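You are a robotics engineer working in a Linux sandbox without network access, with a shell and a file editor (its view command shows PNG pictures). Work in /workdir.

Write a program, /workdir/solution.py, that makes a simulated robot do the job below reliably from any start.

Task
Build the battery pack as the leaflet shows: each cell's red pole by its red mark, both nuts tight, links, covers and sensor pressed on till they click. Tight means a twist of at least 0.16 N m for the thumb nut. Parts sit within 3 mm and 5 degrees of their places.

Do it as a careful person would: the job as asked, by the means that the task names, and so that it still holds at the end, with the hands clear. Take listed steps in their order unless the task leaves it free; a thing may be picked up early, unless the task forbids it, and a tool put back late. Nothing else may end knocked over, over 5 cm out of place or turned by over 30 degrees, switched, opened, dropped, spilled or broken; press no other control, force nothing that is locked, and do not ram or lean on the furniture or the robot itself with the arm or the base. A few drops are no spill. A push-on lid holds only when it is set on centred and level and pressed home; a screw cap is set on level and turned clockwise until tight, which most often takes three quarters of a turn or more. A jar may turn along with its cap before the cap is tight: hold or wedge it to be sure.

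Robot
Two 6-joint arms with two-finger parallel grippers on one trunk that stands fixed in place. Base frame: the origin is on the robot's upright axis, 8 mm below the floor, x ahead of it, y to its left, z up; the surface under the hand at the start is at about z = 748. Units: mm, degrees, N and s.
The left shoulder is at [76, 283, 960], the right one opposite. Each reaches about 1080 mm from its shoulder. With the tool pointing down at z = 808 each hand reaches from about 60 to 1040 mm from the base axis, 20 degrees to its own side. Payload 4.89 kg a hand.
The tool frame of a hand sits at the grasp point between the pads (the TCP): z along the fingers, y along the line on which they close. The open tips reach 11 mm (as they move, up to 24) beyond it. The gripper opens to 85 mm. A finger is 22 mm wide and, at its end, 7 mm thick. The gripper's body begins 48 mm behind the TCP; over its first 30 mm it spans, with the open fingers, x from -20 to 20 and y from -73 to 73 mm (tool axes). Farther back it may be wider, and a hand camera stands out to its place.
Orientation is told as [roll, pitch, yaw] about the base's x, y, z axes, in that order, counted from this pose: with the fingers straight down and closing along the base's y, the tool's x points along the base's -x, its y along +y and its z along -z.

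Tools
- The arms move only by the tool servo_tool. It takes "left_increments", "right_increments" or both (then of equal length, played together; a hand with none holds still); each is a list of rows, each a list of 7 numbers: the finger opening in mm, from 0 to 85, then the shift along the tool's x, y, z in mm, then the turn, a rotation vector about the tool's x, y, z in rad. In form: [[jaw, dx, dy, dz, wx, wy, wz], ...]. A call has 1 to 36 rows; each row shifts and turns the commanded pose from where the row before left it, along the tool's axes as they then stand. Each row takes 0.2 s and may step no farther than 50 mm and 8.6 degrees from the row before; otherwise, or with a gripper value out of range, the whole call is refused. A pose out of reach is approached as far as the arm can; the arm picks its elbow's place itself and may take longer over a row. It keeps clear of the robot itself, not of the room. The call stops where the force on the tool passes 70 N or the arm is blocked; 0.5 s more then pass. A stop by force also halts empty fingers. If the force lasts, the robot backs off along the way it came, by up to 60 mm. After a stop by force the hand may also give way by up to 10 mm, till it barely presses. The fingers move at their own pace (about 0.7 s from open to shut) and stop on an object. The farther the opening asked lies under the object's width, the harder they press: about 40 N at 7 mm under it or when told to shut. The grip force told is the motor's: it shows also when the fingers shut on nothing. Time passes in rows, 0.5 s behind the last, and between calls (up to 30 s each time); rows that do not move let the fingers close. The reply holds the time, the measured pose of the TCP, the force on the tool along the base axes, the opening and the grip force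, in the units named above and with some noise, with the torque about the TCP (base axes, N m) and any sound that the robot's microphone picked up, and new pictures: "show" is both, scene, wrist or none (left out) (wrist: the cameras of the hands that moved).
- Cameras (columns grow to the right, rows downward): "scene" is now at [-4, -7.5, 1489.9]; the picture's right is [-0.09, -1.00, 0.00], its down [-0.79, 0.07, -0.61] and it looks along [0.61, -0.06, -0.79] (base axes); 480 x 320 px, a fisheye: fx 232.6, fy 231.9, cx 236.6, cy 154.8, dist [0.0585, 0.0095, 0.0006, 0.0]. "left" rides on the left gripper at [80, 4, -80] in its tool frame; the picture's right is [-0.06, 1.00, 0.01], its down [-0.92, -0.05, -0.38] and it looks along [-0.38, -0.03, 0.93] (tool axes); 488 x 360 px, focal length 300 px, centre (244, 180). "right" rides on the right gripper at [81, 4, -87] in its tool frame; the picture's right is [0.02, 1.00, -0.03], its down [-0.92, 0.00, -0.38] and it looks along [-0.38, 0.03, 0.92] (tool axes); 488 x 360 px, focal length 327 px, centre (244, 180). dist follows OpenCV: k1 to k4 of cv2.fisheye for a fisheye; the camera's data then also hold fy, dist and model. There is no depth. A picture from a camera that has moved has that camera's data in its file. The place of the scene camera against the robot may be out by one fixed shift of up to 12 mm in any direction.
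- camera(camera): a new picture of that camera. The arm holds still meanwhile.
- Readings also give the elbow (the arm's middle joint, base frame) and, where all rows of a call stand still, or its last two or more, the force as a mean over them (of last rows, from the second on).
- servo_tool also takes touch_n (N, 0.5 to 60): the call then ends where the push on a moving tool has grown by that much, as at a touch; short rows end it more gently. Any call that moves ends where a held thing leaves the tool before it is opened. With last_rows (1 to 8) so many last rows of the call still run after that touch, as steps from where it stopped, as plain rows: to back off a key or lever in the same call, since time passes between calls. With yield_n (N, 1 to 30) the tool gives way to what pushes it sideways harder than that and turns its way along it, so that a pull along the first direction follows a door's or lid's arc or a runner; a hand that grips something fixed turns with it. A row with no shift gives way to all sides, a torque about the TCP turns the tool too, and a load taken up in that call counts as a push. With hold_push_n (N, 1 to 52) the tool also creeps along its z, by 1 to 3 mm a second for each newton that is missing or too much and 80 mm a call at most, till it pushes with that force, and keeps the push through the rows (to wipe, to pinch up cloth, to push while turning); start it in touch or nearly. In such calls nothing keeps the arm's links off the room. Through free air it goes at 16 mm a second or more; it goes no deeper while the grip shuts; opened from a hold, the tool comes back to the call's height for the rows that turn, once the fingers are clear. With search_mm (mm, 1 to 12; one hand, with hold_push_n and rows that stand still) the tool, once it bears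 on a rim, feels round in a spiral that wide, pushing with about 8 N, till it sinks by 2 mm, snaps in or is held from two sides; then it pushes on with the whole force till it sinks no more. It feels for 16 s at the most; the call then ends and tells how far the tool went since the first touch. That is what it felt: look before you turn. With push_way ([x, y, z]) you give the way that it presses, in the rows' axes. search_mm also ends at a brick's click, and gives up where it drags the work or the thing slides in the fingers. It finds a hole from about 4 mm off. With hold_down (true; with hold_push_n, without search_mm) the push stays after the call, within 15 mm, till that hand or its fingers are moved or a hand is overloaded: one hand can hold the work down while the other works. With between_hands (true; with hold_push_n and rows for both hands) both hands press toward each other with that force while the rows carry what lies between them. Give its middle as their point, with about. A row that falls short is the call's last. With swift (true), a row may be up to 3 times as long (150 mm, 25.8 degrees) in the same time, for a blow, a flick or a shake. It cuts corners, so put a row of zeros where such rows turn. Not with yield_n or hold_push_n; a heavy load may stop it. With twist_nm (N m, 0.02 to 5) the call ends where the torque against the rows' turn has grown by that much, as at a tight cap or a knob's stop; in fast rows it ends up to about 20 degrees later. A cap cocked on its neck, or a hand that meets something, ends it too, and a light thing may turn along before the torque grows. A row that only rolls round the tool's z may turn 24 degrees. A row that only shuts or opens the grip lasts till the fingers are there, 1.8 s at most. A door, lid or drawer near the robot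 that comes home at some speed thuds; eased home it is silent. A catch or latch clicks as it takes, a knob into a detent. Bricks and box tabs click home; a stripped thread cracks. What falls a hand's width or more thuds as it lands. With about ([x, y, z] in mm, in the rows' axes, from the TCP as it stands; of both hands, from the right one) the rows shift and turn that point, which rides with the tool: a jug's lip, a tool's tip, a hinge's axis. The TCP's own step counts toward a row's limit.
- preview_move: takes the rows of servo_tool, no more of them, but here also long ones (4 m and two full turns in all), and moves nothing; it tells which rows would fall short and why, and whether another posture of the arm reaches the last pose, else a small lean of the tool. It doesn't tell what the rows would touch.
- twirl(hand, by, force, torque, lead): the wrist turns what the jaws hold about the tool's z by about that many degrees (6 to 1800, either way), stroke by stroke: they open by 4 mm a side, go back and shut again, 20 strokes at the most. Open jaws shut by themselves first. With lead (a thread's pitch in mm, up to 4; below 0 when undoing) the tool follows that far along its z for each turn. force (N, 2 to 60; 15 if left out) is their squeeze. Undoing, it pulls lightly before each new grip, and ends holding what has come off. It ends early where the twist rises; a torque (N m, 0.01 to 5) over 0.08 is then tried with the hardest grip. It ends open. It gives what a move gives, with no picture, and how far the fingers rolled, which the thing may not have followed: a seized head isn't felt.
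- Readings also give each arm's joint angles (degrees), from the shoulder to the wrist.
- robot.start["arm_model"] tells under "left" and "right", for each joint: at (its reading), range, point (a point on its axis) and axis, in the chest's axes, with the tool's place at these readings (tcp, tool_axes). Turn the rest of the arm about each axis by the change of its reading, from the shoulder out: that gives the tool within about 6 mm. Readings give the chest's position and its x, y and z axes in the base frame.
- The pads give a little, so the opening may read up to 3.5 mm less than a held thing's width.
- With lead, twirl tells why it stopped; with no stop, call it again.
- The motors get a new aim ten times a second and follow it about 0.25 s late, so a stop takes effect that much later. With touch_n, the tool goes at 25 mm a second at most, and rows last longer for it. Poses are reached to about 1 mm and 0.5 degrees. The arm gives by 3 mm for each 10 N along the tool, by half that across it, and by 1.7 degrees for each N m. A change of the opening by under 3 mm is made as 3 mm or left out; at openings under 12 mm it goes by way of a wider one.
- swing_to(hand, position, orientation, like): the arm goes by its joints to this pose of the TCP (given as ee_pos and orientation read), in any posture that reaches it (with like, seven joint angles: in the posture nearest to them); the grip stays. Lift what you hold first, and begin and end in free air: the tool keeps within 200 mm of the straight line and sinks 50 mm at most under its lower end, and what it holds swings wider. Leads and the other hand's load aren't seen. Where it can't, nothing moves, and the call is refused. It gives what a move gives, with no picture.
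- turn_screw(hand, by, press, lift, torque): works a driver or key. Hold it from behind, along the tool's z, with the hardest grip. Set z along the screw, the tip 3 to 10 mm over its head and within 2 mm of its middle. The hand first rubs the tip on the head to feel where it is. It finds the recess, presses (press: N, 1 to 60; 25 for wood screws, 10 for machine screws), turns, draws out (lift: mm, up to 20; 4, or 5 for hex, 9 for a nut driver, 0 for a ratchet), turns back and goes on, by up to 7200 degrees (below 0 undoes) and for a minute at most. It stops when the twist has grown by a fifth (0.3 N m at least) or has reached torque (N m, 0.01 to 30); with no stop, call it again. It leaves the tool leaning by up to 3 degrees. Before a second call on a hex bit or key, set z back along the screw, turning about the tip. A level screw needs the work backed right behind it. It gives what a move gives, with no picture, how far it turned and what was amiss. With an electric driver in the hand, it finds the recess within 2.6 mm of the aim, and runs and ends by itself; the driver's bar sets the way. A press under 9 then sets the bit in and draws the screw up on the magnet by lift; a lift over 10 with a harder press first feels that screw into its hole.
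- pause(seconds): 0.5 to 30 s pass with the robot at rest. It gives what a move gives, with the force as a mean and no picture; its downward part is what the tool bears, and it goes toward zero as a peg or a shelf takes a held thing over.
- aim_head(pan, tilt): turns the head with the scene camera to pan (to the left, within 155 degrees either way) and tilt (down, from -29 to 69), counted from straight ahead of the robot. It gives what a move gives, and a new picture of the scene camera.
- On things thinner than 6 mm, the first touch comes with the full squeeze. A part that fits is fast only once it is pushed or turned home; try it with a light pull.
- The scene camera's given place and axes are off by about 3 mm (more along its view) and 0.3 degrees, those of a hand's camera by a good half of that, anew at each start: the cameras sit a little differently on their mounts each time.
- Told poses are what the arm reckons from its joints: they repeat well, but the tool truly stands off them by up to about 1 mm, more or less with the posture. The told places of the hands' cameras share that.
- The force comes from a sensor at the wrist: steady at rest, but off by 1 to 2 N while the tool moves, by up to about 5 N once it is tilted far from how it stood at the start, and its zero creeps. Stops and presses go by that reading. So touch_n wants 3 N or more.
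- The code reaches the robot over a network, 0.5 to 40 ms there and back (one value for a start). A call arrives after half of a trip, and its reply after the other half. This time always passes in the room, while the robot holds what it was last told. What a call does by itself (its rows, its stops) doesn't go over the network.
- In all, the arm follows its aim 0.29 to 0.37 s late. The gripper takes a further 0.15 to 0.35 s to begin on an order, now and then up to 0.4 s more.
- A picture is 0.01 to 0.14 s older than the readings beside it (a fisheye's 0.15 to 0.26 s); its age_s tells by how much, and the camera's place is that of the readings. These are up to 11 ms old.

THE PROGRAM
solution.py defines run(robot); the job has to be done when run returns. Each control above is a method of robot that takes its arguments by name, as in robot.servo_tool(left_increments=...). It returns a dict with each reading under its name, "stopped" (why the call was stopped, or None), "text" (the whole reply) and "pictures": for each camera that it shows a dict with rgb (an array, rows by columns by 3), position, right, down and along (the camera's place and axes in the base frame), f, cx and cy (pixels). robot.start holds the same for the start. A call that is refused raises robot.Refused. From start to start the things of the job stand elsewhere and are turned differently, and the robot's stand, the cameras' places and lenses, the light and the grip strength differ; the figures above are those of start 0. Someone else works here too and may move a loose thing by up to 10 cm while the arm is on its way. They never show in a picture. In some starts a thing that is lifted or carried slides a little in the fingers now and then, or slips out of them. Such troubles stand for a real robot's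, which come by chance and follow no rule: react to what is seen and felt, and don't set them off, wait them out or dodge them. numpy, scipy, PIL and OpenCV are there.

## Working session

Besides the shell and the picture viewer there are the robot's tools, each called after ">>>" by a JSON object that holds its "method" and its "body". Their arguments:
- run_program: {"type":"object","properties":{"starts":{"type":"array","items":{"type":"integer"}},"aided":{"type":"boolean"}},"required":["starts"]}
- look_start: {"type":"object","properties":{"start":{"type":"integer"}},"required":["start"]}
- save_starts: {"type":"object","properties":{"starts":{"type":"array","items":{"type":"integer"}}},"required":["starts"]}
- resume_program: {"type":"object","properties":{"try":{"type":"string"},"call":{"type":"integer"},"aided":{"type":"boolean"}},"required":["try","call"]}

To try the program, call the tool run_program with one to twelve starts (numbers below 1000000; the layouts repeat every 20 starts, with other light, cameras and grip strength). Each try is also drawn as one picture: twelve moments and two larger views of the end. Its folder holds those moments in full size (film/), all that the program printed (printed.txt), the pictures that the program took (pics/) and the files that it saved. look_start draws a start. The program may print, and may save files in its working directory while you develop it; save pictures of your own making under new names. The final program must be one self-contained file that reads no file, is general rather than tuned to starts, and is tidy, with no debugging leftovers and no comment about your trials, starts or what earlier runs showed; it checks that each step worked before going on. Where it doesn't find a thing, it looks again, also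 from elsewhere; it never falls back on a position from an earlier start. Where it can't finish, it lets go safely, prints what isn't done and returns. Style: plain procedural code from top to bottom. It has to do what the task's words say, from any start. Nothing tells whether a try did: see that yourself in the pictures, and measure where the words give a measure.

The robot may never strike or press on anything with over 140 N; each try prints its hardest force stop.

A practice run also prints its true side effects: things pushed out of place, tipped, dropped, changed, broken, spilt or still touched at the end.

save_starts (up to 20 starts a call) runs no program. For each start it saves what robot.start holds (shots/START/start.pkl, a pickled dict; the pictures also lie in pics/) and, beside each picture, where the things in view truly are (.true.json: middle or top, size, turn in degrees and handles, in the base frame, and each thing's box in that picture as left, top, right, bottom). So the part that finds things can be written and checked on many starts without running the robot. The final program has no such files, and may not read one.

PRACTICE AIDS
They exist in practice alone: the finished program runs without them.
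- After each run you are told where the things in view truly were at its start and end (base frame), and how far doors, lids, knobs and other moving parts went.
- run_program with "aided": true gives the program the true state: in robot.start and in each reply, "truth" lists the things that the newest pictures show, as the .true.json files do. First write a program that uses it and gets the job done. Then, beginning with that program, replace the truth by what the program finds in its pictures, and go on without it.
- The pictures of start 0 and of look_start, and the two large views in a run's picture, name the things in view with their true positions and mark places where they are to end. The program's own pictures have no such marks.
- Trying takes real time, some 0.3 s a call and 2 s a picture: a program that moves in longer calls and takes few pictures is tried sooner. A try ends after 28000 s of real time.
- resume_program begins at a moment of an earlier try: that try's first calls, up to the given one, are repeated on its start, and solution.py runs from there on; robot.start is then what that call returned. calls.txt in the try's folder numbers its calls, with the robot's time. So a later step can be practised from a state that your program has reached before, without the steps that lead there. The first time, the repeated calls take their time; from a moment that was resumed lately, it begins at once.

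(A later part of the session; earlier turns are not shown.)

```bash
cd /workdir && cat src/65_survey.py src/70_plan.py
```

```text
# ---------------------------------------------------------------- getting to know the workplace

STATIONS = [((330, 250, 750), (680, 0)), ((300, 70, 720), (620, 420)), ((420, 160, 770), (800, 250)),
            ((440, 300, 690), (520, 480)), ((500, 45, 730), (450, 250)), ((560, 220, 680), (800, 450)),
            ((620, 110, 650), (850, 50)), ((660, 270, 590), (560, 330)), ((730, 50, 560), (700, 420)),
            ((790, 180, 490), (850, 220))]


def begin(robot):
    nothing = cKDTree(np.zeros((0, 3)))
    STATE.update(robot=robot, table=745.0, scale=1.0, middle=0.0, side_room=530.0,
                 parts=[], tall=nothing, low=nothing, margin=TALL_MARGINS[0], working=None, clicked=False, failed=[])
    STATE["steps"] = leaflet_steps()
    for hand in HANDS:
        STATE[hand] = {"arm": arm_dimensions(robot.start, hand), "jaw": 85, "mount_error": np.eye(4), "load": None}
    note(robot.start)
    for hand in HANDS:
        side = STATE[hand]
        side["aim"], side["mount"] = side["pose"], inverse(side["pose"]) @ side["view"]["told"]
    play({hand: straight(STATE[hand]["aim"], raised(STATE[hand]["aim"], STATE["table"] + 420 - STATE[hand]["aim"][2, 3]))
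          for hand in HANDS})
    for hand in HANDS:
        park(hand)


def survey(offset=0):
    """Pictures of the whole table from high up, each from another place."""
    views = []
    for hand, sign in zip(HANDS, (1, -1)):
        take_turn(hand)
        for eye, target in STATIONS:
            views += look_from(hand, [np.multiply(eye, (1, sign, 1)) + (-offset - back, 0, STATE["table"]) for back in (0, 40, 80)],
                               (target[0], sign * target[1] + STATE["middle"], STATE["table"] + 100))
        STATE[hand]["table_colour"] = table_colour([view for view in views if view["hand"] == hand])
    return views


def fit_camera_seat(hand, views, doubt, reaches):
    """Finds how the camera truly sits on its hand from pictures of the case."""
    case = STATE["case"]
    case["pose"], on_edge = fit_edges("case", case["pose"], [view for view in views if view["hand"] == hand], doubt,
                                      STATE["parts"][1:], reaches=reaches, scale_doubt=0.01, mount_doubt=2.0)
    STATE["table"] = case["pose"][2, 3]
    return on_edge


def take_stock():
    """Finds the case, the parts and whatever else stands on the table."""
    for offset in (0, 30, 60):
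        views = survey(offset)
        pose, on_edge = find_case(views)
        if on_edge > SEEN:
            break
    else:
        raise Trouble("the case is not to be seen")
    STATE["case"] = {"kind": "case", "pose": pose, "fitted": True}
    STATE.update(parts=[STATE["case"]], middle=pose[1, 3], side_room=680.0)
    for hand in HANDS:
        fit_camera_seat(hand, views, (2, 2, 2, 0, 0, 1), (3, 2))
    tall, low = tall_things(views), low_things(views)
    for kind, count in KIT.items():
        if kind not in ("cell", "barrier"):
            chart_room(tall, low)
        found = new_parts(kind, views, *WORK_AREA)[:count]
        STATE["parts"] += found + [{"kind": "rack", "pose": moved_to(part["pose"], [*centre_of(part)[:2], STATE["table"]])}
                                   for part in found if kind == "barrier"]
    chart_room(tall, low)
    STATE["bench"] = cv2.convexHull(np.array([centre_of(part)[:2] for part in STATE["parts"]], np.float32))


def calibrate(hand):
    take_turn(hand)
    middle, yaw = apply(STATE["case"]["pose"], (0, 0, 50)), heading(STATE["case"]["pose"][:, 0])
    ways = [(yaw + turn, slant) for turn, slant in ((-90, 25), (-90, 50), (0, 25), (90, 25), (90, 50), (180, 25))]
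    views = look_round(hand, middle, 220, sorted(ways, key=lambda way: way[0] % 360))
    fit_camera_seat(hand, views, (3, 3, 3, 0, 0, 1), (7, 4, 2.5, 2))


# ---------------------------------------------------------------- choosing how to grip

FITTED_ASLANT = ("barrier", "link", "red cover", "black cover")
GRIP_FLOOR = {"barrier": 44, "cell": 49, "frame": 0.9, "nut": 4, "link": 4, "sensor": 17.5, "red cover": 6, "black cover": 6}


def stands_upright(part):
    return part["pose"][2, 2] > 0.8


def resting_frame(part):
    """A frame under the part's middle with z along its most upright way, and the part's size along the frame's axes."""
    kind, axes = part["kind"], part["pose"][:3, :3]
    size = np.ptp(np.array(SHAPES[kind]["blocks"][0], float), axis=0) * STATE["scale"]
    if kind in ROUND and abs(axes[2, 2]) < 0.8:
        across = unit(np.cross(axes[:, 2], UP))
        axes = np.c_[across, np.cross(axes[:, 2], across), axes[:, 2]]
    up = int(np.argmax(np.abs(axes[2])))
    along = 0 if up == 2 else 2
    x, z = axes[:, along], axes[:, up] * np.sign(axes[2, up])
    frame = shift(*(centre_of(part) - z * size[up] / 2))
    frame[:3, :3] = np.c_[x, np.cross(z, x), z]
    return frame, size[[along, 3 - up - along, up]]


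def grips_at(frame, lean, width, along, floor):
    """The two tool poses that lean toward the frame's x, with the pads' lowest corner at a given place."""
    pose = frame @ shift(along, 0, floor) @ spin(y=lean) @ shift(-11, 0, tip_reach(width))
    return [{"pose": pose @ spin(z=flip) @ DOWNWARD, "width": width, "span": width, "askew": np.eye(4), "fuss": 0.0}
            for flip in (0, 180) if width < 70]


def plain_grips(part, leans, any_way=False):
    """Grips from above that close the way the part is fitted, or any way that the jaws span."""
    kind, (frame, size) = part["kind"], resting_frame(part)
    floor = GRIP_FLOOR[kind] * STATE["scale"] if stands_upright(part) else max(1.0, size[2] - 22)
    if kind in ROUND and abs(part["pose"][2, 2]) > 0.8:
        yaws = range(0, 360, 15)
    elif any_way and kind not in ROUND:
        yaws = (0, 90, 180, 270)
    else:
        yaws = (90, 270) if kind == "barrier" else (0, 180)
    grips = []
    for yaw in yaws:
        for lean in [lean for lean in leans if lean or yaw < 180]:
            slope, high, width = np.tan(np.radians(lean + 0.01)), (size[2] - floor) / 2, size[int(yaw % 180 == 0)]
            along = (min(high / slope, 22 * np.hypot(1, slope) - high * slope) - high * slope) / 2
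            for aside in (0, -25, 25, -50, 50) if kind == "frame" else (0,):
                grips += [dict(grip, fuss=lean + 0.3 * abs(aside))
                          for grip in grips_at(frame @ spin(z=yaw), lean, width, along + aside, floor)]
    return grips


def rough_grips(part):
    """Grips that are off the middle, leaning or askew: good enough to move a part out of a tight place."""
    frame, size = resting_frame(part)
    dice, height, grips = np.random.default_rng(part.get("awkward", 0)), size[2], []
    for _ in range(2500):
        yaw = dice.choice(range(0, 360, 5 if part["kind"] in ROUND and abs(part["pose"][2, 2]) > 0.8 else 90))
        length, width = size[:2] if yaw % 180 == 0 else size[1::-1]
        along, floor = dice.uniform((-length / 2, max(1, height - 24)), (length / 2 + 16, max(1, height / 2 - 3, height - 14)))
        lean, tilt, twist = dice.uniform(0, 55), dice.choice((-12, 0, 12)), dice.choice((-20, 0, 20))
        for grip in grips_at(np.eye(4), lean, width, along, floor):
            pad = apply(grip["pose"], lattice(np.arange(-10.5, 11), 0, tip_reach(width) - np.arange(0.5, 30)))
            touched = pad[(np.abs(pad[:, 0]) < length / 2) & (pad[:, 2] < height)]
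            if len(touched) > min(80, 9 * height) and (length > 30 or touched[:, 0].min() < -2 and touched[:, 0].max() > 2):
                pivot = frame @ spin(z=yaw) @ shift(*touched.mean(0))
                askew = pivot @ spin(z=twist) @ spin(x=tilt) @ inverse(pivot)
                grips.append(dict(grip, pose=askew @ frame @ spin(z=yaw) @ grip["pose"], askew=askew, span=width + 0.25 * abs(twist),
                                  fuss=20 + 0.3 * lean + abs(tilt) + 0.5 * abs(twist) + 0.5 * abs(touched[:, 0].mean())))
    return grips


def righting_grips(part):
    """Slanted grips on a lying part that leave the fingers clear of the table after a quarter turn."""
    frame, size = resting_frame(part)
    if part["pose"][2, 2] < -0.8:
        turns = [(yaw, size[[1, 0, 2]]) for yaw in (range(0, 360, 30) if part["kind"] in ROUND else (90, 270))]
    else:
        turns = [(yaw, size) for yaw in ((0, 180) if part["kind"] == "barrier" else (0,))]
    foot = 38 * STATE["scale"] if part["kind"] == "barrier" else 1.2
    grips = []
    for yaw, (length, width, height) in turns:
        for lean in (34, 39, 45, 51, 56):
            along = max(22 * np.cos(np.radians(lean)) + foot - length / 2, length / 2 - 14)
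            for grip in grips_at(frame @ spin(z=yaw), lean, width, along, max(1.0, height / 2 - 12)):
                grips.append(dict(grip, frame=frame @ spin(z=yaw) @ spin(y=90)))
    return grips


def bother(hand, point):
    """What speaks against using this hand at a place: a change of hands, or reaching far across."""
    beyond = (STATE["middle"] - point[1]) * np.sign(STATE[hand]["arm"]["base"][1])
    return 6 * (hand != STATE["working"]) + 0.06 * max(0, beyond)


def rated(part, grips):
    """The best of the grips, each with a hand and what speaks against it, the best first."""
    options = []
    for hand in HANDS:
        extra = bother(hand, centre_of(part))
        for span in {grip["span"] for grip in grips}:
            same, gaps = [grip for grip in grips if grip["span"] == span], (16, 8)
            costs = np.array([strain(hand, [grip["pose"] for grip in same], span + gap, [part], 7) + (16 - gap) for gap in gaps])
            options += [dict(grip, hand=hand, opening=span + gaps[cost.argmin()], cost=cost.min() + grip["fuss"] + extra)
                        for grip, cost in zip(same, costs.T)]
    options = sorted(options, key=lambda grip: grip["cost"])[:60]
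    for grip in options:
        pose = grip["pose"]
        grip["hold"] = inverse(pose) @ grip["askew"] @ part["pose"]
        grip["on_socket"] = part["kind"] not in LAID_IN and abs(grip["hold"][1, 2]) > 0.7
        grip["cost"] += strain(grip["hand"], [pose @ shift(z=-45), raised(pose, 30)], grip["opening"], [part], 10).max()
        misses = [apart(pose @ shift(z=20), failed @ shift(z=20)) for failed in STATE["failed"]]
        grip["cost"] += 60 * grip["on_socket"] + sum(45 + 45 * (angle < 25) for distance, angle in misses if distance < 12)
    return sorted(options, key=lambda grip: grip["cost"])


def with_goal(part, grip, goals, extra=0.0):
    """The grip with the best of these poses to bring the part to."""
    poses = np.array(goals) @ inverse(grip["hold"])
    costs = strain(grip["hand"], poses, grip["width"] + 5, [part], 3) + extra
    costs += strain(grip["hand"], raised(poses, 60), grip["width"], [part], 10)
    costs += [0.02 * abs(posture(grip["hand"], pose)["roll"]) for pose in poses]
    return dict(grip, goal=goals[costs.argmin()], cost=grip["cost"] + costs.min())


def plan_fitting(part, seat):
    """The best grip with which a part can go straight into its seat."""
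    kind, plans = part["kind"], [{"cost": np.inf}]
    if stands_upright(part):
        choices = [plain_grips(part, [lean]) for lean in ((0,) if kind in ("nut", "sensor") else (0, 10, 20, 30))]
    else:
        choices = [righting_grips(part)] * int(kind in FITTED_ASLANT and part["pose"][2, 2] > -0.8)
    for grips in choices:
        for grip in rated(part, grips)[:8]:
            turns = (0, 180) if kind in ("barrier", "link") else (0,)
            if kind in ROUND:
                squared = 90 - heading(grip["hold"][1])
                turns = squared + np.arange(0, 360, 180 if kind == "sensor" else 30)
            goals = [seat @ spin(z=turn) for turn in turns]
            if kind == "barrier":
                goals += [goal @ shift(*2 * middle_of(kind)) @ spin(y=180) for goal in goals]
            plans.append(with_goal(part, grip, goals, 0 if stands_upright(part) else 45))
        if min(plan["cost"] for plan in plans) < 40:
            break
    return min(plans, key=lambda plan: plan["cost"])


def free_spots(part, count):
    """Open places on the table, well within reach and near the part and the case, with what speaks against each."""
    points = level_grid((400, STATE["middle"] - 480), (820, STATE["middle"] + 480), 20, STATE["table"] + 15).reshape(-1, 3)
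    points = points[[cv2.pointPolygonTest(STATE["bench"], tuple(point[:2]), True) > -10 for point in points]]
    room = free_distance(points, [part]) - np.ptp(corners_of(part["kind"]), axis=0)[:2].max() / 2
    costs = 0.5 * np.maximum(0, 80 - room) + IMPOSSIBLE * (room < 20)
    costs += 0.02 * sum(np.linalg.norm(points - centre_of(thing), axis=1) for thing in (part, STATE["case"]))
    spots = []
    for index in np.argsort(costs):
        if len(spots) < count and all(np.linalg.norm(points[index] - spot) > 70 for spot, _ in spots):
            spots.append((points[index], costs[index]))
    return spots


def table_goals(part, frame, spots, step):
    """Poses of the part on these spots with the frame's z upright, and what speaks against each."""
    rest = on_table(part["kind"], inverse(frame) @ part["pose"])
    goals = [turned_copies([rest], middle_of(part["kind"]), spot, step) for spot, _ in spots]
    return np.concatenate(goals), np.repeat([cost for _, cost in spots], 360 // step)


def plan_righting(part):
    """The best way to stand a lying part up on the table, or the sensor in its holder."""
    spots, plans = free_spots(part, 6), [{"cost": np.inf}]
    holder = [known for known in STATE["parts"] if known["kind"] == "holder" and part["kind"] == "sensor"]
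    for grip in rated(part, righting_grips(part))[:8]:
        if holder and part["pose"][2, 2] > -0.8:
            goals, costs = [holder[0]["pose"] @ shift(z=11.4 * STATE["scale"]) @ spin(z=yaw) for yaw in range(0, 360, 15)], 0
            grip["base"] = holder[0]
        else:
            goals, costs = table_goals(part, grip["frame"], spots, 30)
        poses = np.array(goals) @ inverse(grip["hold"])
        costs = costs + strain(grip["hand"], poses, grip["width"] + 10, [part, *holder], 12)
        costs += strain(grip["hand"], poses @ shift(z=-50), grip["width"] + 10, [part], 12)
        costs += [0.03 * apart(pose, grip["pose"])[1] for pose in poses]
        plans.append(dict(grip, goal=goals[costs.argmin()], cost=grip["cost"] + costs.min()))
    return min(plans, key=lambda plan: plan["cost"])


def plan_shifting(part):
    """The best way to move a part, as it lies, to where it is easy to get at."""
    goals, costs = table_goals(part, resting_frame(part)[0], free_spots(part, 3), 45)
    real = part["pose"]
    for index, goal in enumerate(goals):
        part["pose"] = goal
        costs[index] += rated(part, plain_grips(part, (0,)) if stands_upright(part) else righting_grips(part))[0]["cost"]
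    part["pose"] = real
    grips = rated(part, plain_grips(part, (0, 10, 20, 30), any_way=True))
    if grips[0]["cost"] > 100:
        grips = grips[:3] + rated(part, rough_grips(part))
    return min((with_goal(part, grip, goals, costs) for grip in grips[:8]), key=lambda plan: plan["cost"])


def make_plan(part, base, seat):
    """The next thing to do with a part: fit it, stand it up, or first move it to a better place."""
    plan = dict(plan_fitting(part, base["pose"] @ seat), base=base)
    for planner, allowed in ((plan_righting, part["kind"] != "barrier" and not stands_upright(part)),
                             (plan_shifting, part["kind"] != "barrier" or not stands_upright(part))):
        if allowed and plan["cost"] > 160:
            other = planner(part)
            plan = other if other["cost"] + 120 < plan["cost"] else plan
    return plan
```

```bash
cd /workdir && cat src/80_handle.py src/85_search.py src/90_main.py
```

```text
# ---------------------------------------------------------------- taking and putting

SEEN, CLEAR = 0.35, 0.6
NUT_TORQUE = 0.28
ENTRY = {"barrier": 35, "cell": 74, "frame": 16.4, "nut": 7, "link": 10.3, "sensor": 7, "red cover": 10.3, "black cover": 10.3}


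def go(hand, goal, pace=20.0, **options):
    """A straight move that ends at rest."""
    return play({hand: straight(STATE[hand]["aim"], goal, pace) + [goal] * 2}, **options)


def go_exactly(hand, goal):
    """Steers by the measured pose till the hand is as near as its steps allow."""
    side = STATE[hand]
    for _ in range(4):
        if go(hand, goal, 6)["stopped"]:
            raise Trouble(f"the {hand} hand met something")
        if np.linalg.norm((side["pose"] - goal)[:2, 3]) < 0.45 and apart(side["pose"], goal)[1] < 0.4:
            break
        trim_aim(hand)


def stay(hand, rows=2, **options):
    return play({hand: [STATE[hand]["aim"]] * rows}, **options)


def set_jaws(hand, opening):
    STATE[hand]["jaw"] = float(np.clip(opening, 0, 85))
    stay(hand)


def look_at(point, distance, ways):
    """Pictures of a point, by the hand that is better placed for it."""
    views = []
    for hand in sorted(HANDS, key=lambda hand: bother(hand, point)):
        if len(views) < min(2, len(ways)):
            take_turn(hand)
            views += look_round(hand, point, distance, ways)
    if not views:
        raise Trouble("no camera gets a view of the place")
    return views


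def inspect(part):
    """Looks closely at a part, from more sides when in doubt; gives the share of its outline that was seen."""
    kind, guess, views = part["kind"], dict(part), []
    way = heading(resting_frame(part)[0][:, 0]) + 45 * (kind in LAID_IN)
    distance, slant = (200, 32) if kind in LAID_IN else (170, 45)
    for turn in (0, 90, 45):
        middle = centre_of(guess)
        views = views[-2:] + look_at(middle, distance, [(way + turn, slant), (way + turn + 180, slant)])
        pose, on_edge, lead = (*where_expected(part, views), 1) if part["sure"] else (part["pose"], -1, 0)
        colours = likeness(kind, np.array([pose, *turned_over(kind, pose)]), views)
        if colours[0] < colours.max() - 0.25:
            on_edge = -1
        if on_edge < CLEAR:
            other = how_it_lies(kind, middle, views, all_but(part))
            pose, on_edge, lead = other if other[1] > on_edge + 0.1 else (pose, on_edge, lead)
        guess["pose"] = pose
        in_view = np.linalg.norm(centre_of(guess) - middle) < 30
        if on_edge < 0.15 or in_view and (turn or on_edge > CLEAR and lead > 0.2):
            break
    if on_edge > SEEN:
        part.update(pose=pose, sure=True)
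    return on_edge


def grip_fits(hand):
    side = STATE[hand]
    return max(0.5, side["width"] - 4.5) < side["opening"] < side["span"] + 2.5


def check_grip(hand):
    if not grip_fits(hand):
        raise Trouble(f"the fingers stand {STATE[hand]['opening']:.1f} mm apart, which does not fit the part")


def take(part, plan):
    """Brings the fingers round the part, after a last look, and shuts them."""
    hand, kind = plan["hand"], part["kind"]
    side, grip = STATE[hand], inverse(part["pose"]) @ plan["pose"]
    depth = tip_reach(plan["width"]) - apply(inverse(grip), corners_of(kind))[:, 2].min()
    thickness = resting_frame(part)[1][2]
    flat = thickness < 4 and centre_of(part)[2] < STATE["table"] + 4.5
    take_turn(hand)
    side["jaw"] = plan["width"] + 7 if flat else plan["opening"]
    travel(hand, plan["pose"] @ shift(z=-depth - 20), show="wrist")
    pose, on_edge = fit_edges(kind, part["pose"], [side["view"]], (0.5, 0.5, 0.1, 0, 0, 0.3), all_but(part), reaches=(3.5, 2))
    STATE["failed"].append(plan["pose"])
    if on_edge < 0.25:
        raise Trouble("it is not where it was")
    part["pose"] = pose
    go(hand, raised(pose @ grip, -2.5 * flat), 4 - 2 * flat, touch_n=4)
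    if side["pose"][2, 3] - (pose @ grip)[2, 3] > np.clip(thickness / 3, 2, 3.5):
        go(hand, side["aim"] @ shift(z=-30))
        raise Trouble("the fingers met something on their way to it")
    set_jaws(hand, plan["width"] - 3 if plan["on_socket"] else 0)
    miss = change_of(inverse(side["pose"]) @ pose @ grip)
    side.update(load=part, hold=stepped(miss * (1, 0, 1, 0, 1, 0)) @ plan["hold"], width=plan["width"], span=plan["span"],
                places=[pose, plan["goal"]])
    check_grip(hand)
    STATE["failed"].pop()


def lift(hand, height):
    side = STATE[hand]
    stopped = go(hand, raised(side["aim"], height), 5, touch_n=9 if side["load"]["kind"] in LAID_IN else 5)["stopped"]
    check_grip(hand)
    if stopped:
        STATE["failed"].append(side["pose"])
        let_go(hand)
        raise Trouble("it does not come free")


def measure_hold(hand):
    """Finds in the newest picture how far the part has slid down between the fingers; tells whether it is seen there."""
    side = STATE[hand]
    part, pose, fits = side["load"], side["pose"] @ side["hold"], []
    check_grip(hand)
    tools = side["pose"], side["places"][0] @ inverse(side["hold"])
    for pitch in {10 * round(heading(-tool[2, 2::-2]) / 10) for tool in tools}:
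        pads = side["pose"] @ shift(z=15) @ spin(y=pitch)
        for slide in (0, 3, 6, 9, 12):
            fitted, on_edge = fit_edges(part["kind"], shift(*pads[:3, 2] * slide) @ pose, [side["view"]],
                                        (0.3, 0.5, 3, 0.1, 0.6, 0.3), axes=pads, reaches=(6, 3, 2))
            fits.append((on_edge - 0.005 * slide, fitted))
    on_edge, fitted = max(fits, key=lambda fit: fit[0])
    part["pose"] = fitted if on_edge > 0.2 else pose
    side["hold"] = inverse(side["pose"]) @ part["pose"]
    return on_edge > 0.2


def move_base(base, pose):
    """Notes where a base truly stands, with all that is fitted to it."""
    change = pose @ inverse(base["pose"])
    for part in STATE["parts"]:
        if part is base or part.get("fitted") and base.get("fitted"):
            part["pose"] = change @ part["pose"]


def measure_base(hand, base):
    """Looks at the thing that is to take a part, and round about if it has gone."""
    take_turn(hand)
    for _ in range(3):
        middle, way = centre_of(base), heading(base["pose"][:, 0])
        views = look_round(hand, middle, 240 if base is STATE["case"] else 200, [(way + 20, 24), (way + 200, 24)])
        pose, on_edge = where_expected(base, views) if views else (None, 0)
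        if on_edge > 0.4:
            return move_base(base, pose)
        views = look_at(middle, 400, [(way + turn, 25) for turn in range(45, 360, 90)])
        spots = level_grid(middle - 120, middle + 121, 10, 0).reshape(-1, 3)
        poses = np.concatenate([turned_copies([base["pose"]], middle_of(base["kind"]), spot, 12) for spot in spots])
        move_base(base, best_pose(base["kind"], poses, views, (6, 6, 0, 0, 0, 6), 10)[0])
    raise Trouble(f"the {base['kind']} is not to be seen")


def gap_left(hand, goal):
    """How far the held part is above its goal."""
    return (STATE[hand]["pose"] @ STATE[hand]["hold"])[2, 3] - goal[2, 3]


def entered_below(kind):
    """The height over its seat under which a part is known to have found the way in."""
    return ENTRY[kind] * STATE["scale"] * (1.3 if kind == "nut" else 0.55)


def insert(hand, base, seat):
    """Lowers the held part into its seat on the base, feeling for the way in if it meets the rim."""
    side = STATE[hand]
    kind = side["load"]["kind"]
    entry = ENTRY[kind] * STATE["scale"]
    travel(hand, raised(base["pose"] @ seat, max(entry, 15) + 20) @ inverse(side["hold"]), show="wrist")
    if not measure_hold(hand):
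        raise Trouble("it sits askew in the fingers")
    if kind not in ("cell", "frame"):
        pose, on_edge = fit_edges(base["kind"], base["pose"], [side["view"]], (0.5, 0.5, 0.1, 0, 0, 0.3), all_but(base), reaches=(3, 2))
        move_base(base, pose if on_edge > 0.65 else base["pose"])
    goal = base["pose"] @ seat
    for aside, search in ((0, 2), (0.8, 3), (-0.8, 4)):
        home = goal @ shift(x=aside) @ inverse(side["hold"])
        go_exactly(hand, raised(home, entry + 5))
        for feeling in (False, True):
            if feeling:
                stay(hand, 4, hold_push_n=10, search_mm=search, push_way=(-side["aim"][2, :3]).tolist())
                home = raised(side["pose"], -gap_left(hand, goal))
            go(hand, raised(home, -5), 1.5, touch_n=4)
            check_grip(hand)
            if gap_left(hand, goal) > entered_below(kind):
                stay(hand, show="wrist")
                measure_hold(hand)
            if gap_left(hand, goal) < entered_below(kind) or STATE["clicked"]:
                return
    raise Trouble("it does not go into its seat")


def set_down(hand, goal):
    """Lowers the held part onto the table."""
    side = STATE[hand]
    travel(hand, raised(goal, 30) @ inverse(side["hold"]), show="wrist")
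    measure_hold(hand)
    home = goal @ inverse(side["hold"])
    if not go(hand, raised(home, 7), 4, touch_n=4)["stopped"]:
        go(hand, raised(home, -5), 1, touch_n=3)


def let_go(hand):
    side = STATE[hand]
    side["load"]["pose"] = side["pose"] @ side["hold"]
    set_jaws(hand, side["span"] + 8)
    side["load"] = None
    go(hand, side["aim"] @ shift(z=-55), 12, show="wrist")


def bear_down(hand, forces):
    """Presses down harder and harder till the click comes."""
    for force in forces:
        if not STATE["clicked"]:
            go(hand, raised(STATE[hand]["pose"], -4 - 0.55 * force), 1.2, touch_n=force)


def press_home(part, forces):
    """Presses on the part with the shut fingers."""
    top = apply(part["pose"], 2 * middle_of(part["kind"]))
    frame = moved_to(STATE["case"]["pose"], top + tip_reach(0) * UP)
    poses = [frame @ spin(z=yaw) @ DOWNWARD for yaw in range(0, 360, 180 if part["kind"] == "link" else 90)]
    costs = np.array([strain(hand, poses, 0, [part], 3) + bother(hand, top)
                      + [0.02 * apart(pose, STATE[hand]["aim"])[1] for pose in poses] for hand in HANDS])
    hand, pose = HANDS[costs.min(1).argmin()], poses[costs.min(0).argmin()]
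    take_turn(hand)
    STATE[hand]["jaw"] = 0
    travel(hand, raised(pose, 25))
    go(hand, raised(pose, -3), 1.5, touch_n=4)
    bear_down(hand, forces)
    go(hand, raised(pose, 50), 12)


def roll_to(hand, roll, pace, **options):
    """Turns the hand about the tool's axis; tells whether the twist rose."""
    start = STATE[hand]["aim"]
    turn = roll - posture(hand, start)["roll"]
    path = [start @ spin(z=angle) for angle in np.linspace(0, turn, int(abs(turn) / pace) + 2)[1:]]
    return "torque" in (play({hand: path}, **options)["stopped"] or "")


def turn_tight(hand):
    """Turns the seated nut slowly with the hardest grip, pressing down so that the pack stays; tells whether it is tight."""
    side = STATE[hand]
    set_jaws(hand, side["width"] + 6)
    unloaded = side["twist"]
    set_jaws(hand, 0)
    check_grip(hand)
    stay(hand, 10, hold_push_n=15)
    missing = float(np.clip(NUT_TORQUE - (unloaded - side["twist"]), 0.15, 0.5))
    tight = roll_to(hand, posture(hand, side["aim"])["roll"] + 20, 0.6, twist_nm=missing, hold_push_n=15)
    tight = tight or unloaded - side["twist"] > 0.75 * NUT_TORQUE
    stay(hand, 6, hold_push_n=2)
    return tight


def tighten(hand, seat):
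    """Runs the held nut down its stud stroke by stroke, then turns it tight slowly while pressing the pack down."""
    side = STATE[hand]
    centred = moved_to(seat @ DOWNWARD, [*seat[:2, 3], side["pose"][2, 3]])
    rolls, now = np.arange(-150, 131, 10), posture(hand, side["pose"])["roll"]
    blocked = rolls[strain(hand, [with_roll(hand, centred, roll) for roll in rolls], 34, [side["load"]], 4) > 30]
    first = max([-150, *blocked[blocked < now - 5] + 15])
    last = min([first + 210, 130, *blocked[blocked > now + 5] - 35])
    lowest, turned = (seat @ inverse(side["hold"]))[2, 3], 0
    for _ in range(40):
        now = posture(hand, side["aim"])["roll"]
        set_jaws(hand, side["width"] - 5 if turned < 2400 else 0)
        if roll_to(hand, max(last, now + 20), 6, twist_nm=0.09, hold_push_n=4) and turn_tight(hand):
            return True
        check_grip(hand)
        turned += posture(hand, side["aim"])["roll"] - now
        if turned > 3600:
            break
        set_jaws(hand, side["width"] + 10)
        roll_to(hand, first, 22)
        go(hand, with_roll(hand, moved_to(centred, [*seat[:2, 3], max(lowest, side["pose"][2, 3])]), first))
        trim_aim(hand)
    return False


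# ---------------------------------------------------------------- looking again

def find_again(part):
    """Looks for a part that is not where it was: near by, in a wider circle, then on the whole table."""
    kind, middle, repeats, checked = part["kind"], np.r_[centre_of(part)[:2], STATE["table"] + 30], STATE["searches"], []
    STATE["parts"] = all_but(part)
    try:
        for reach, enough in ((170, CLEAR), (320, 0.48), (900, SEEN)):
            ways = [(azimuth + reach + 30 * repeats, 25 + 8 * repeats) for azimuth in range(0, 360, 90)]
            views = look_at(middle, 200 + reach, ways) if reach < 900 else survey(20 + 20 * repeats)
            low, high = np.maximum(middle[:2] - reach, WORK_AREA[0]), np.minimum(middle[:2] + reach, WORK_AREA[1])
            for found in [None, *new_parts(kind, views, low, high, fallen=True)[:3]]:
                if found and found["score"] > 0.5 and all(np.linalg.norm(centre_of(found) - centre_of(other)) > 15 for other in checked):
                    found["score"] = inspect(found)
                    checked.append(found)
                if any(other["score"] > enough for other in checked):
                    return part.update(max(checked, key=lambda other: other["score"]))
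    finally:
        STATE["parts"].append(part)
    STATE["searches"] += 1
    raise Trouble("it is not to be seen")


# ---------------------------------------------------------------- the job

def leaflet_steps():
    """The parts in the leaflet's order, each with the thing that takes it and its seat there."""
    steps = [("barrier", "case", (x, 0, RIB), 0) for x in (-PITCH, 0, PITCH)]
    steps += [("cell", "case", (BAYS[bay], 0, FLOOR), 180 * (bay % 2)) for bay in (0, 2, 1, 3)]
    steps += [("frame", "case", (0, 0, DECK), 0)]
    steps += [("nut", "frame", (x, 0, LID - DECK), 0) for x in (-STUD, STUD)]
    steps += [(kind, "frame", (x, y, LID - DECK), 0) for kind, x, y in (
        ("link", -PITCH, ROW), ("link", PITCH, ROW), ("link", 0, -ROW),
        ("sensor", 0, ROW), ("red cover", BAYS[3], -ROW), ("black cover", BAYS[0], -ROW))]
    return [{"kind": kind, "base": base, "seat": shift(*np.multiply(place, STATE["scale"])) @ spin(z=yaw),
             "part": None, "tight": False, "done": False}
            for kind, base, place, yaw in steps]


def in_seat(part, seat, height):
    """Whether the part stands square over its seat, and less than this high above it."""
    kind, local = part["kind"], inverse(seat) @ part["pose"]
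    offset = apply(local, middle_of(kind)) - middle_of(kind)
    upright = abs(local[2, 2]) if kind == "barrier" else local[2, 2]
    along = 1 if kind in ROUND else abs(local[0, 0]) if kind in ("barrier", "link") else local[0, 0]
    return np.hypot(*offset[:2]) < 3 and -4 < offset[2] < height and min(upright, along) > 0.99


def next_part(kind, base):
    """The loose part of this kind that lies nearest, unless no hand got at it."""
    loose = [part for part in STATE["parts"] if part["kind"] == kind and not part.get("fitted")]
    return min(loose, key=lambda part: (part.get("awkward", 0), np.linalg.norm(centre_of(part) - centre_of(base))),
               default={"kind": kind, "pose": STATE["case"]["pose"], "sure": False, "lost": True})


def carry(step, base):
    """Takes the step's part to its seat or a move nearer to it; gives the hand if it now holds the part in its seat."""
    part = step["part"]
    for STATE["margin"] in TALL_MARGINS[:1 + 2 * part.get("awkward", 0)]:
        plan = make_plan(part, base, step["seat"])
        if plan["cost"] < IMPOSSIBLE:
            break
    STATE["margin"] = TALL_MARGINS[0]
    if plan["cost"] >= IMPOSSIBLE:
        part["awkward"], step["part"] = part.get("awkward", 0) + 1, None
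        raise Trouble("no hand gets at it")
    hand = plan["hand"]
    if "base" in plan:
        seat = inverse(plan["base"]["pose"]) @ plan["goal"]
        measure_base(hand, plan["base"])
    take(part, plan)
    if in_seat(part, base["pose"] @ step["seat"], entered_below(part["kind"])):
        return hand
    lift(hand, 30)
    if "base" in plan:
        insert(hand, plan["base"], seat)
    else:
        set_down(hand, plan["goal"])
    return hand if plan.get("base") is base else let_go(hand)


def advance(step, base):
    """Does the next thing that a step needs; tells whether its part is now in for good."""
    kind = step["kind"]
    part = step["part"] = step["part"] or next_part(kind, base)
    enough = SEEN if part["sure"] else CLEAR
    if part.pop("lost", False) or inspect(part) <= enough:
        find_again(part)
    seat = base["pose"] @ step["seat"]
    if STATE["clicked"] or (kind in LAID_IN or step["tight"]) and in_seat(part, seat, 2.5):
        return True
    if kind != "nut" and in_seat(part, seat, entered_below(kind)):
        press_home(part, [12] if kind in LAID_IN else [30, 45, 59])
        return STATE["clicked"]
    hand = carry(step, base)
    if not hand:
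        return False
    seat = base["pose"] @ step["seat"]
    if kind == "nut":
        step["tight"] = tighten(hand, seat)
    elif kind not in LAID_IN:
        bear_down(hand, [14, 28, 42, 56])
    let_go(hand)
    part["pose"], on_edge = fit_edges(kind, seat, [STATE[hand]["view"]], (0.5, 0.5, 2, 0, 0, 0.3), all_but(part), reaches=(3, 2))
    return STATE["clicked"] or (kind in LAID_IN or step["tight"]) and on_edge > 0.45 and in_seat(part, seat, 2.0)


def free_hands():
    """After some trouble: puts back what a hand still holds, or else lets go where it is, and gets clear."""
    for hand in HANDS:
        side, part = STATE[hand], STATE[hand]["load"]
        if not part:
            continue
        stay(hand, 4)
        if side["opening"] < 1.5:
            below = [place for place in side["places"] if np.linalg.norm((side["pose"] @ side["hold"] - place)[:2, 3]) < 10]
            part["pose"] = below[0] if below else moved_to(part["pose"], [*side["pose"][:2, 3], STATE["table"]])
            part.update(lost=not below, sure=part["kind"] in LAID_IN)
            side["load"] = None
            go(hand, raised(side["aim"], 60), 12)
        elif grip_fits(hand) and not STATE["clicked"] and not side.pop("putting back", False):
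            side["putting back"] = True
            lift(hand, 45)
            set_down(hand, side["places"][0])
            let_go(hand)
        else:
            go(hand, raised(side["aim"], -200), 5, touch_n=3)
            let_go(hand)
            part["sure"] = False
        side.pop("putting back", None)


def build():
    """Works through the leaflet; a step that fails is tried afresh from what is then seen."""
    for step in STATE["steps"]:
        base = next(part for part in STATE["parts"] if part["kind"] == step["base"])
        STATE.update(clicked=False, failed=[], searches=0)
        for _ in range(14):
            if not step["done"] and STATE["searches"] < 3:
                try:
                    free_hands()
                    step["done"] = advance(step, base)
                except Trouble as trouble:
                    print(f"{step['kind']}: {trouble}")
        if not step["done"]:
            return
        step["part"].update(fitted=True, pose=base["pose"] @ step["seat"])


def wind_up():
    """Puts down what is still held, takes the hands clear and tells how far the job has got."""
    for _ in range(3):
        try:
            free_hands()
            take_turn(None)
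            break
        except Trouble as trouble:
            print(trouble)
    missing = [step["kind"] for step in STATE["steps"] if not step["done"]]
    print("not done: " + ", ".join(missing) if missing else "the pack is built")


def run(robot):
    try:
        begin(robot)
        take_stock()
        for hand in HANDS[::-1]:
            calibrate(hand)
        STATE["steps"] = leaflet_steps()
        build()
    except Trouble as trouble:
        print(trouble)
    wind_up()
```

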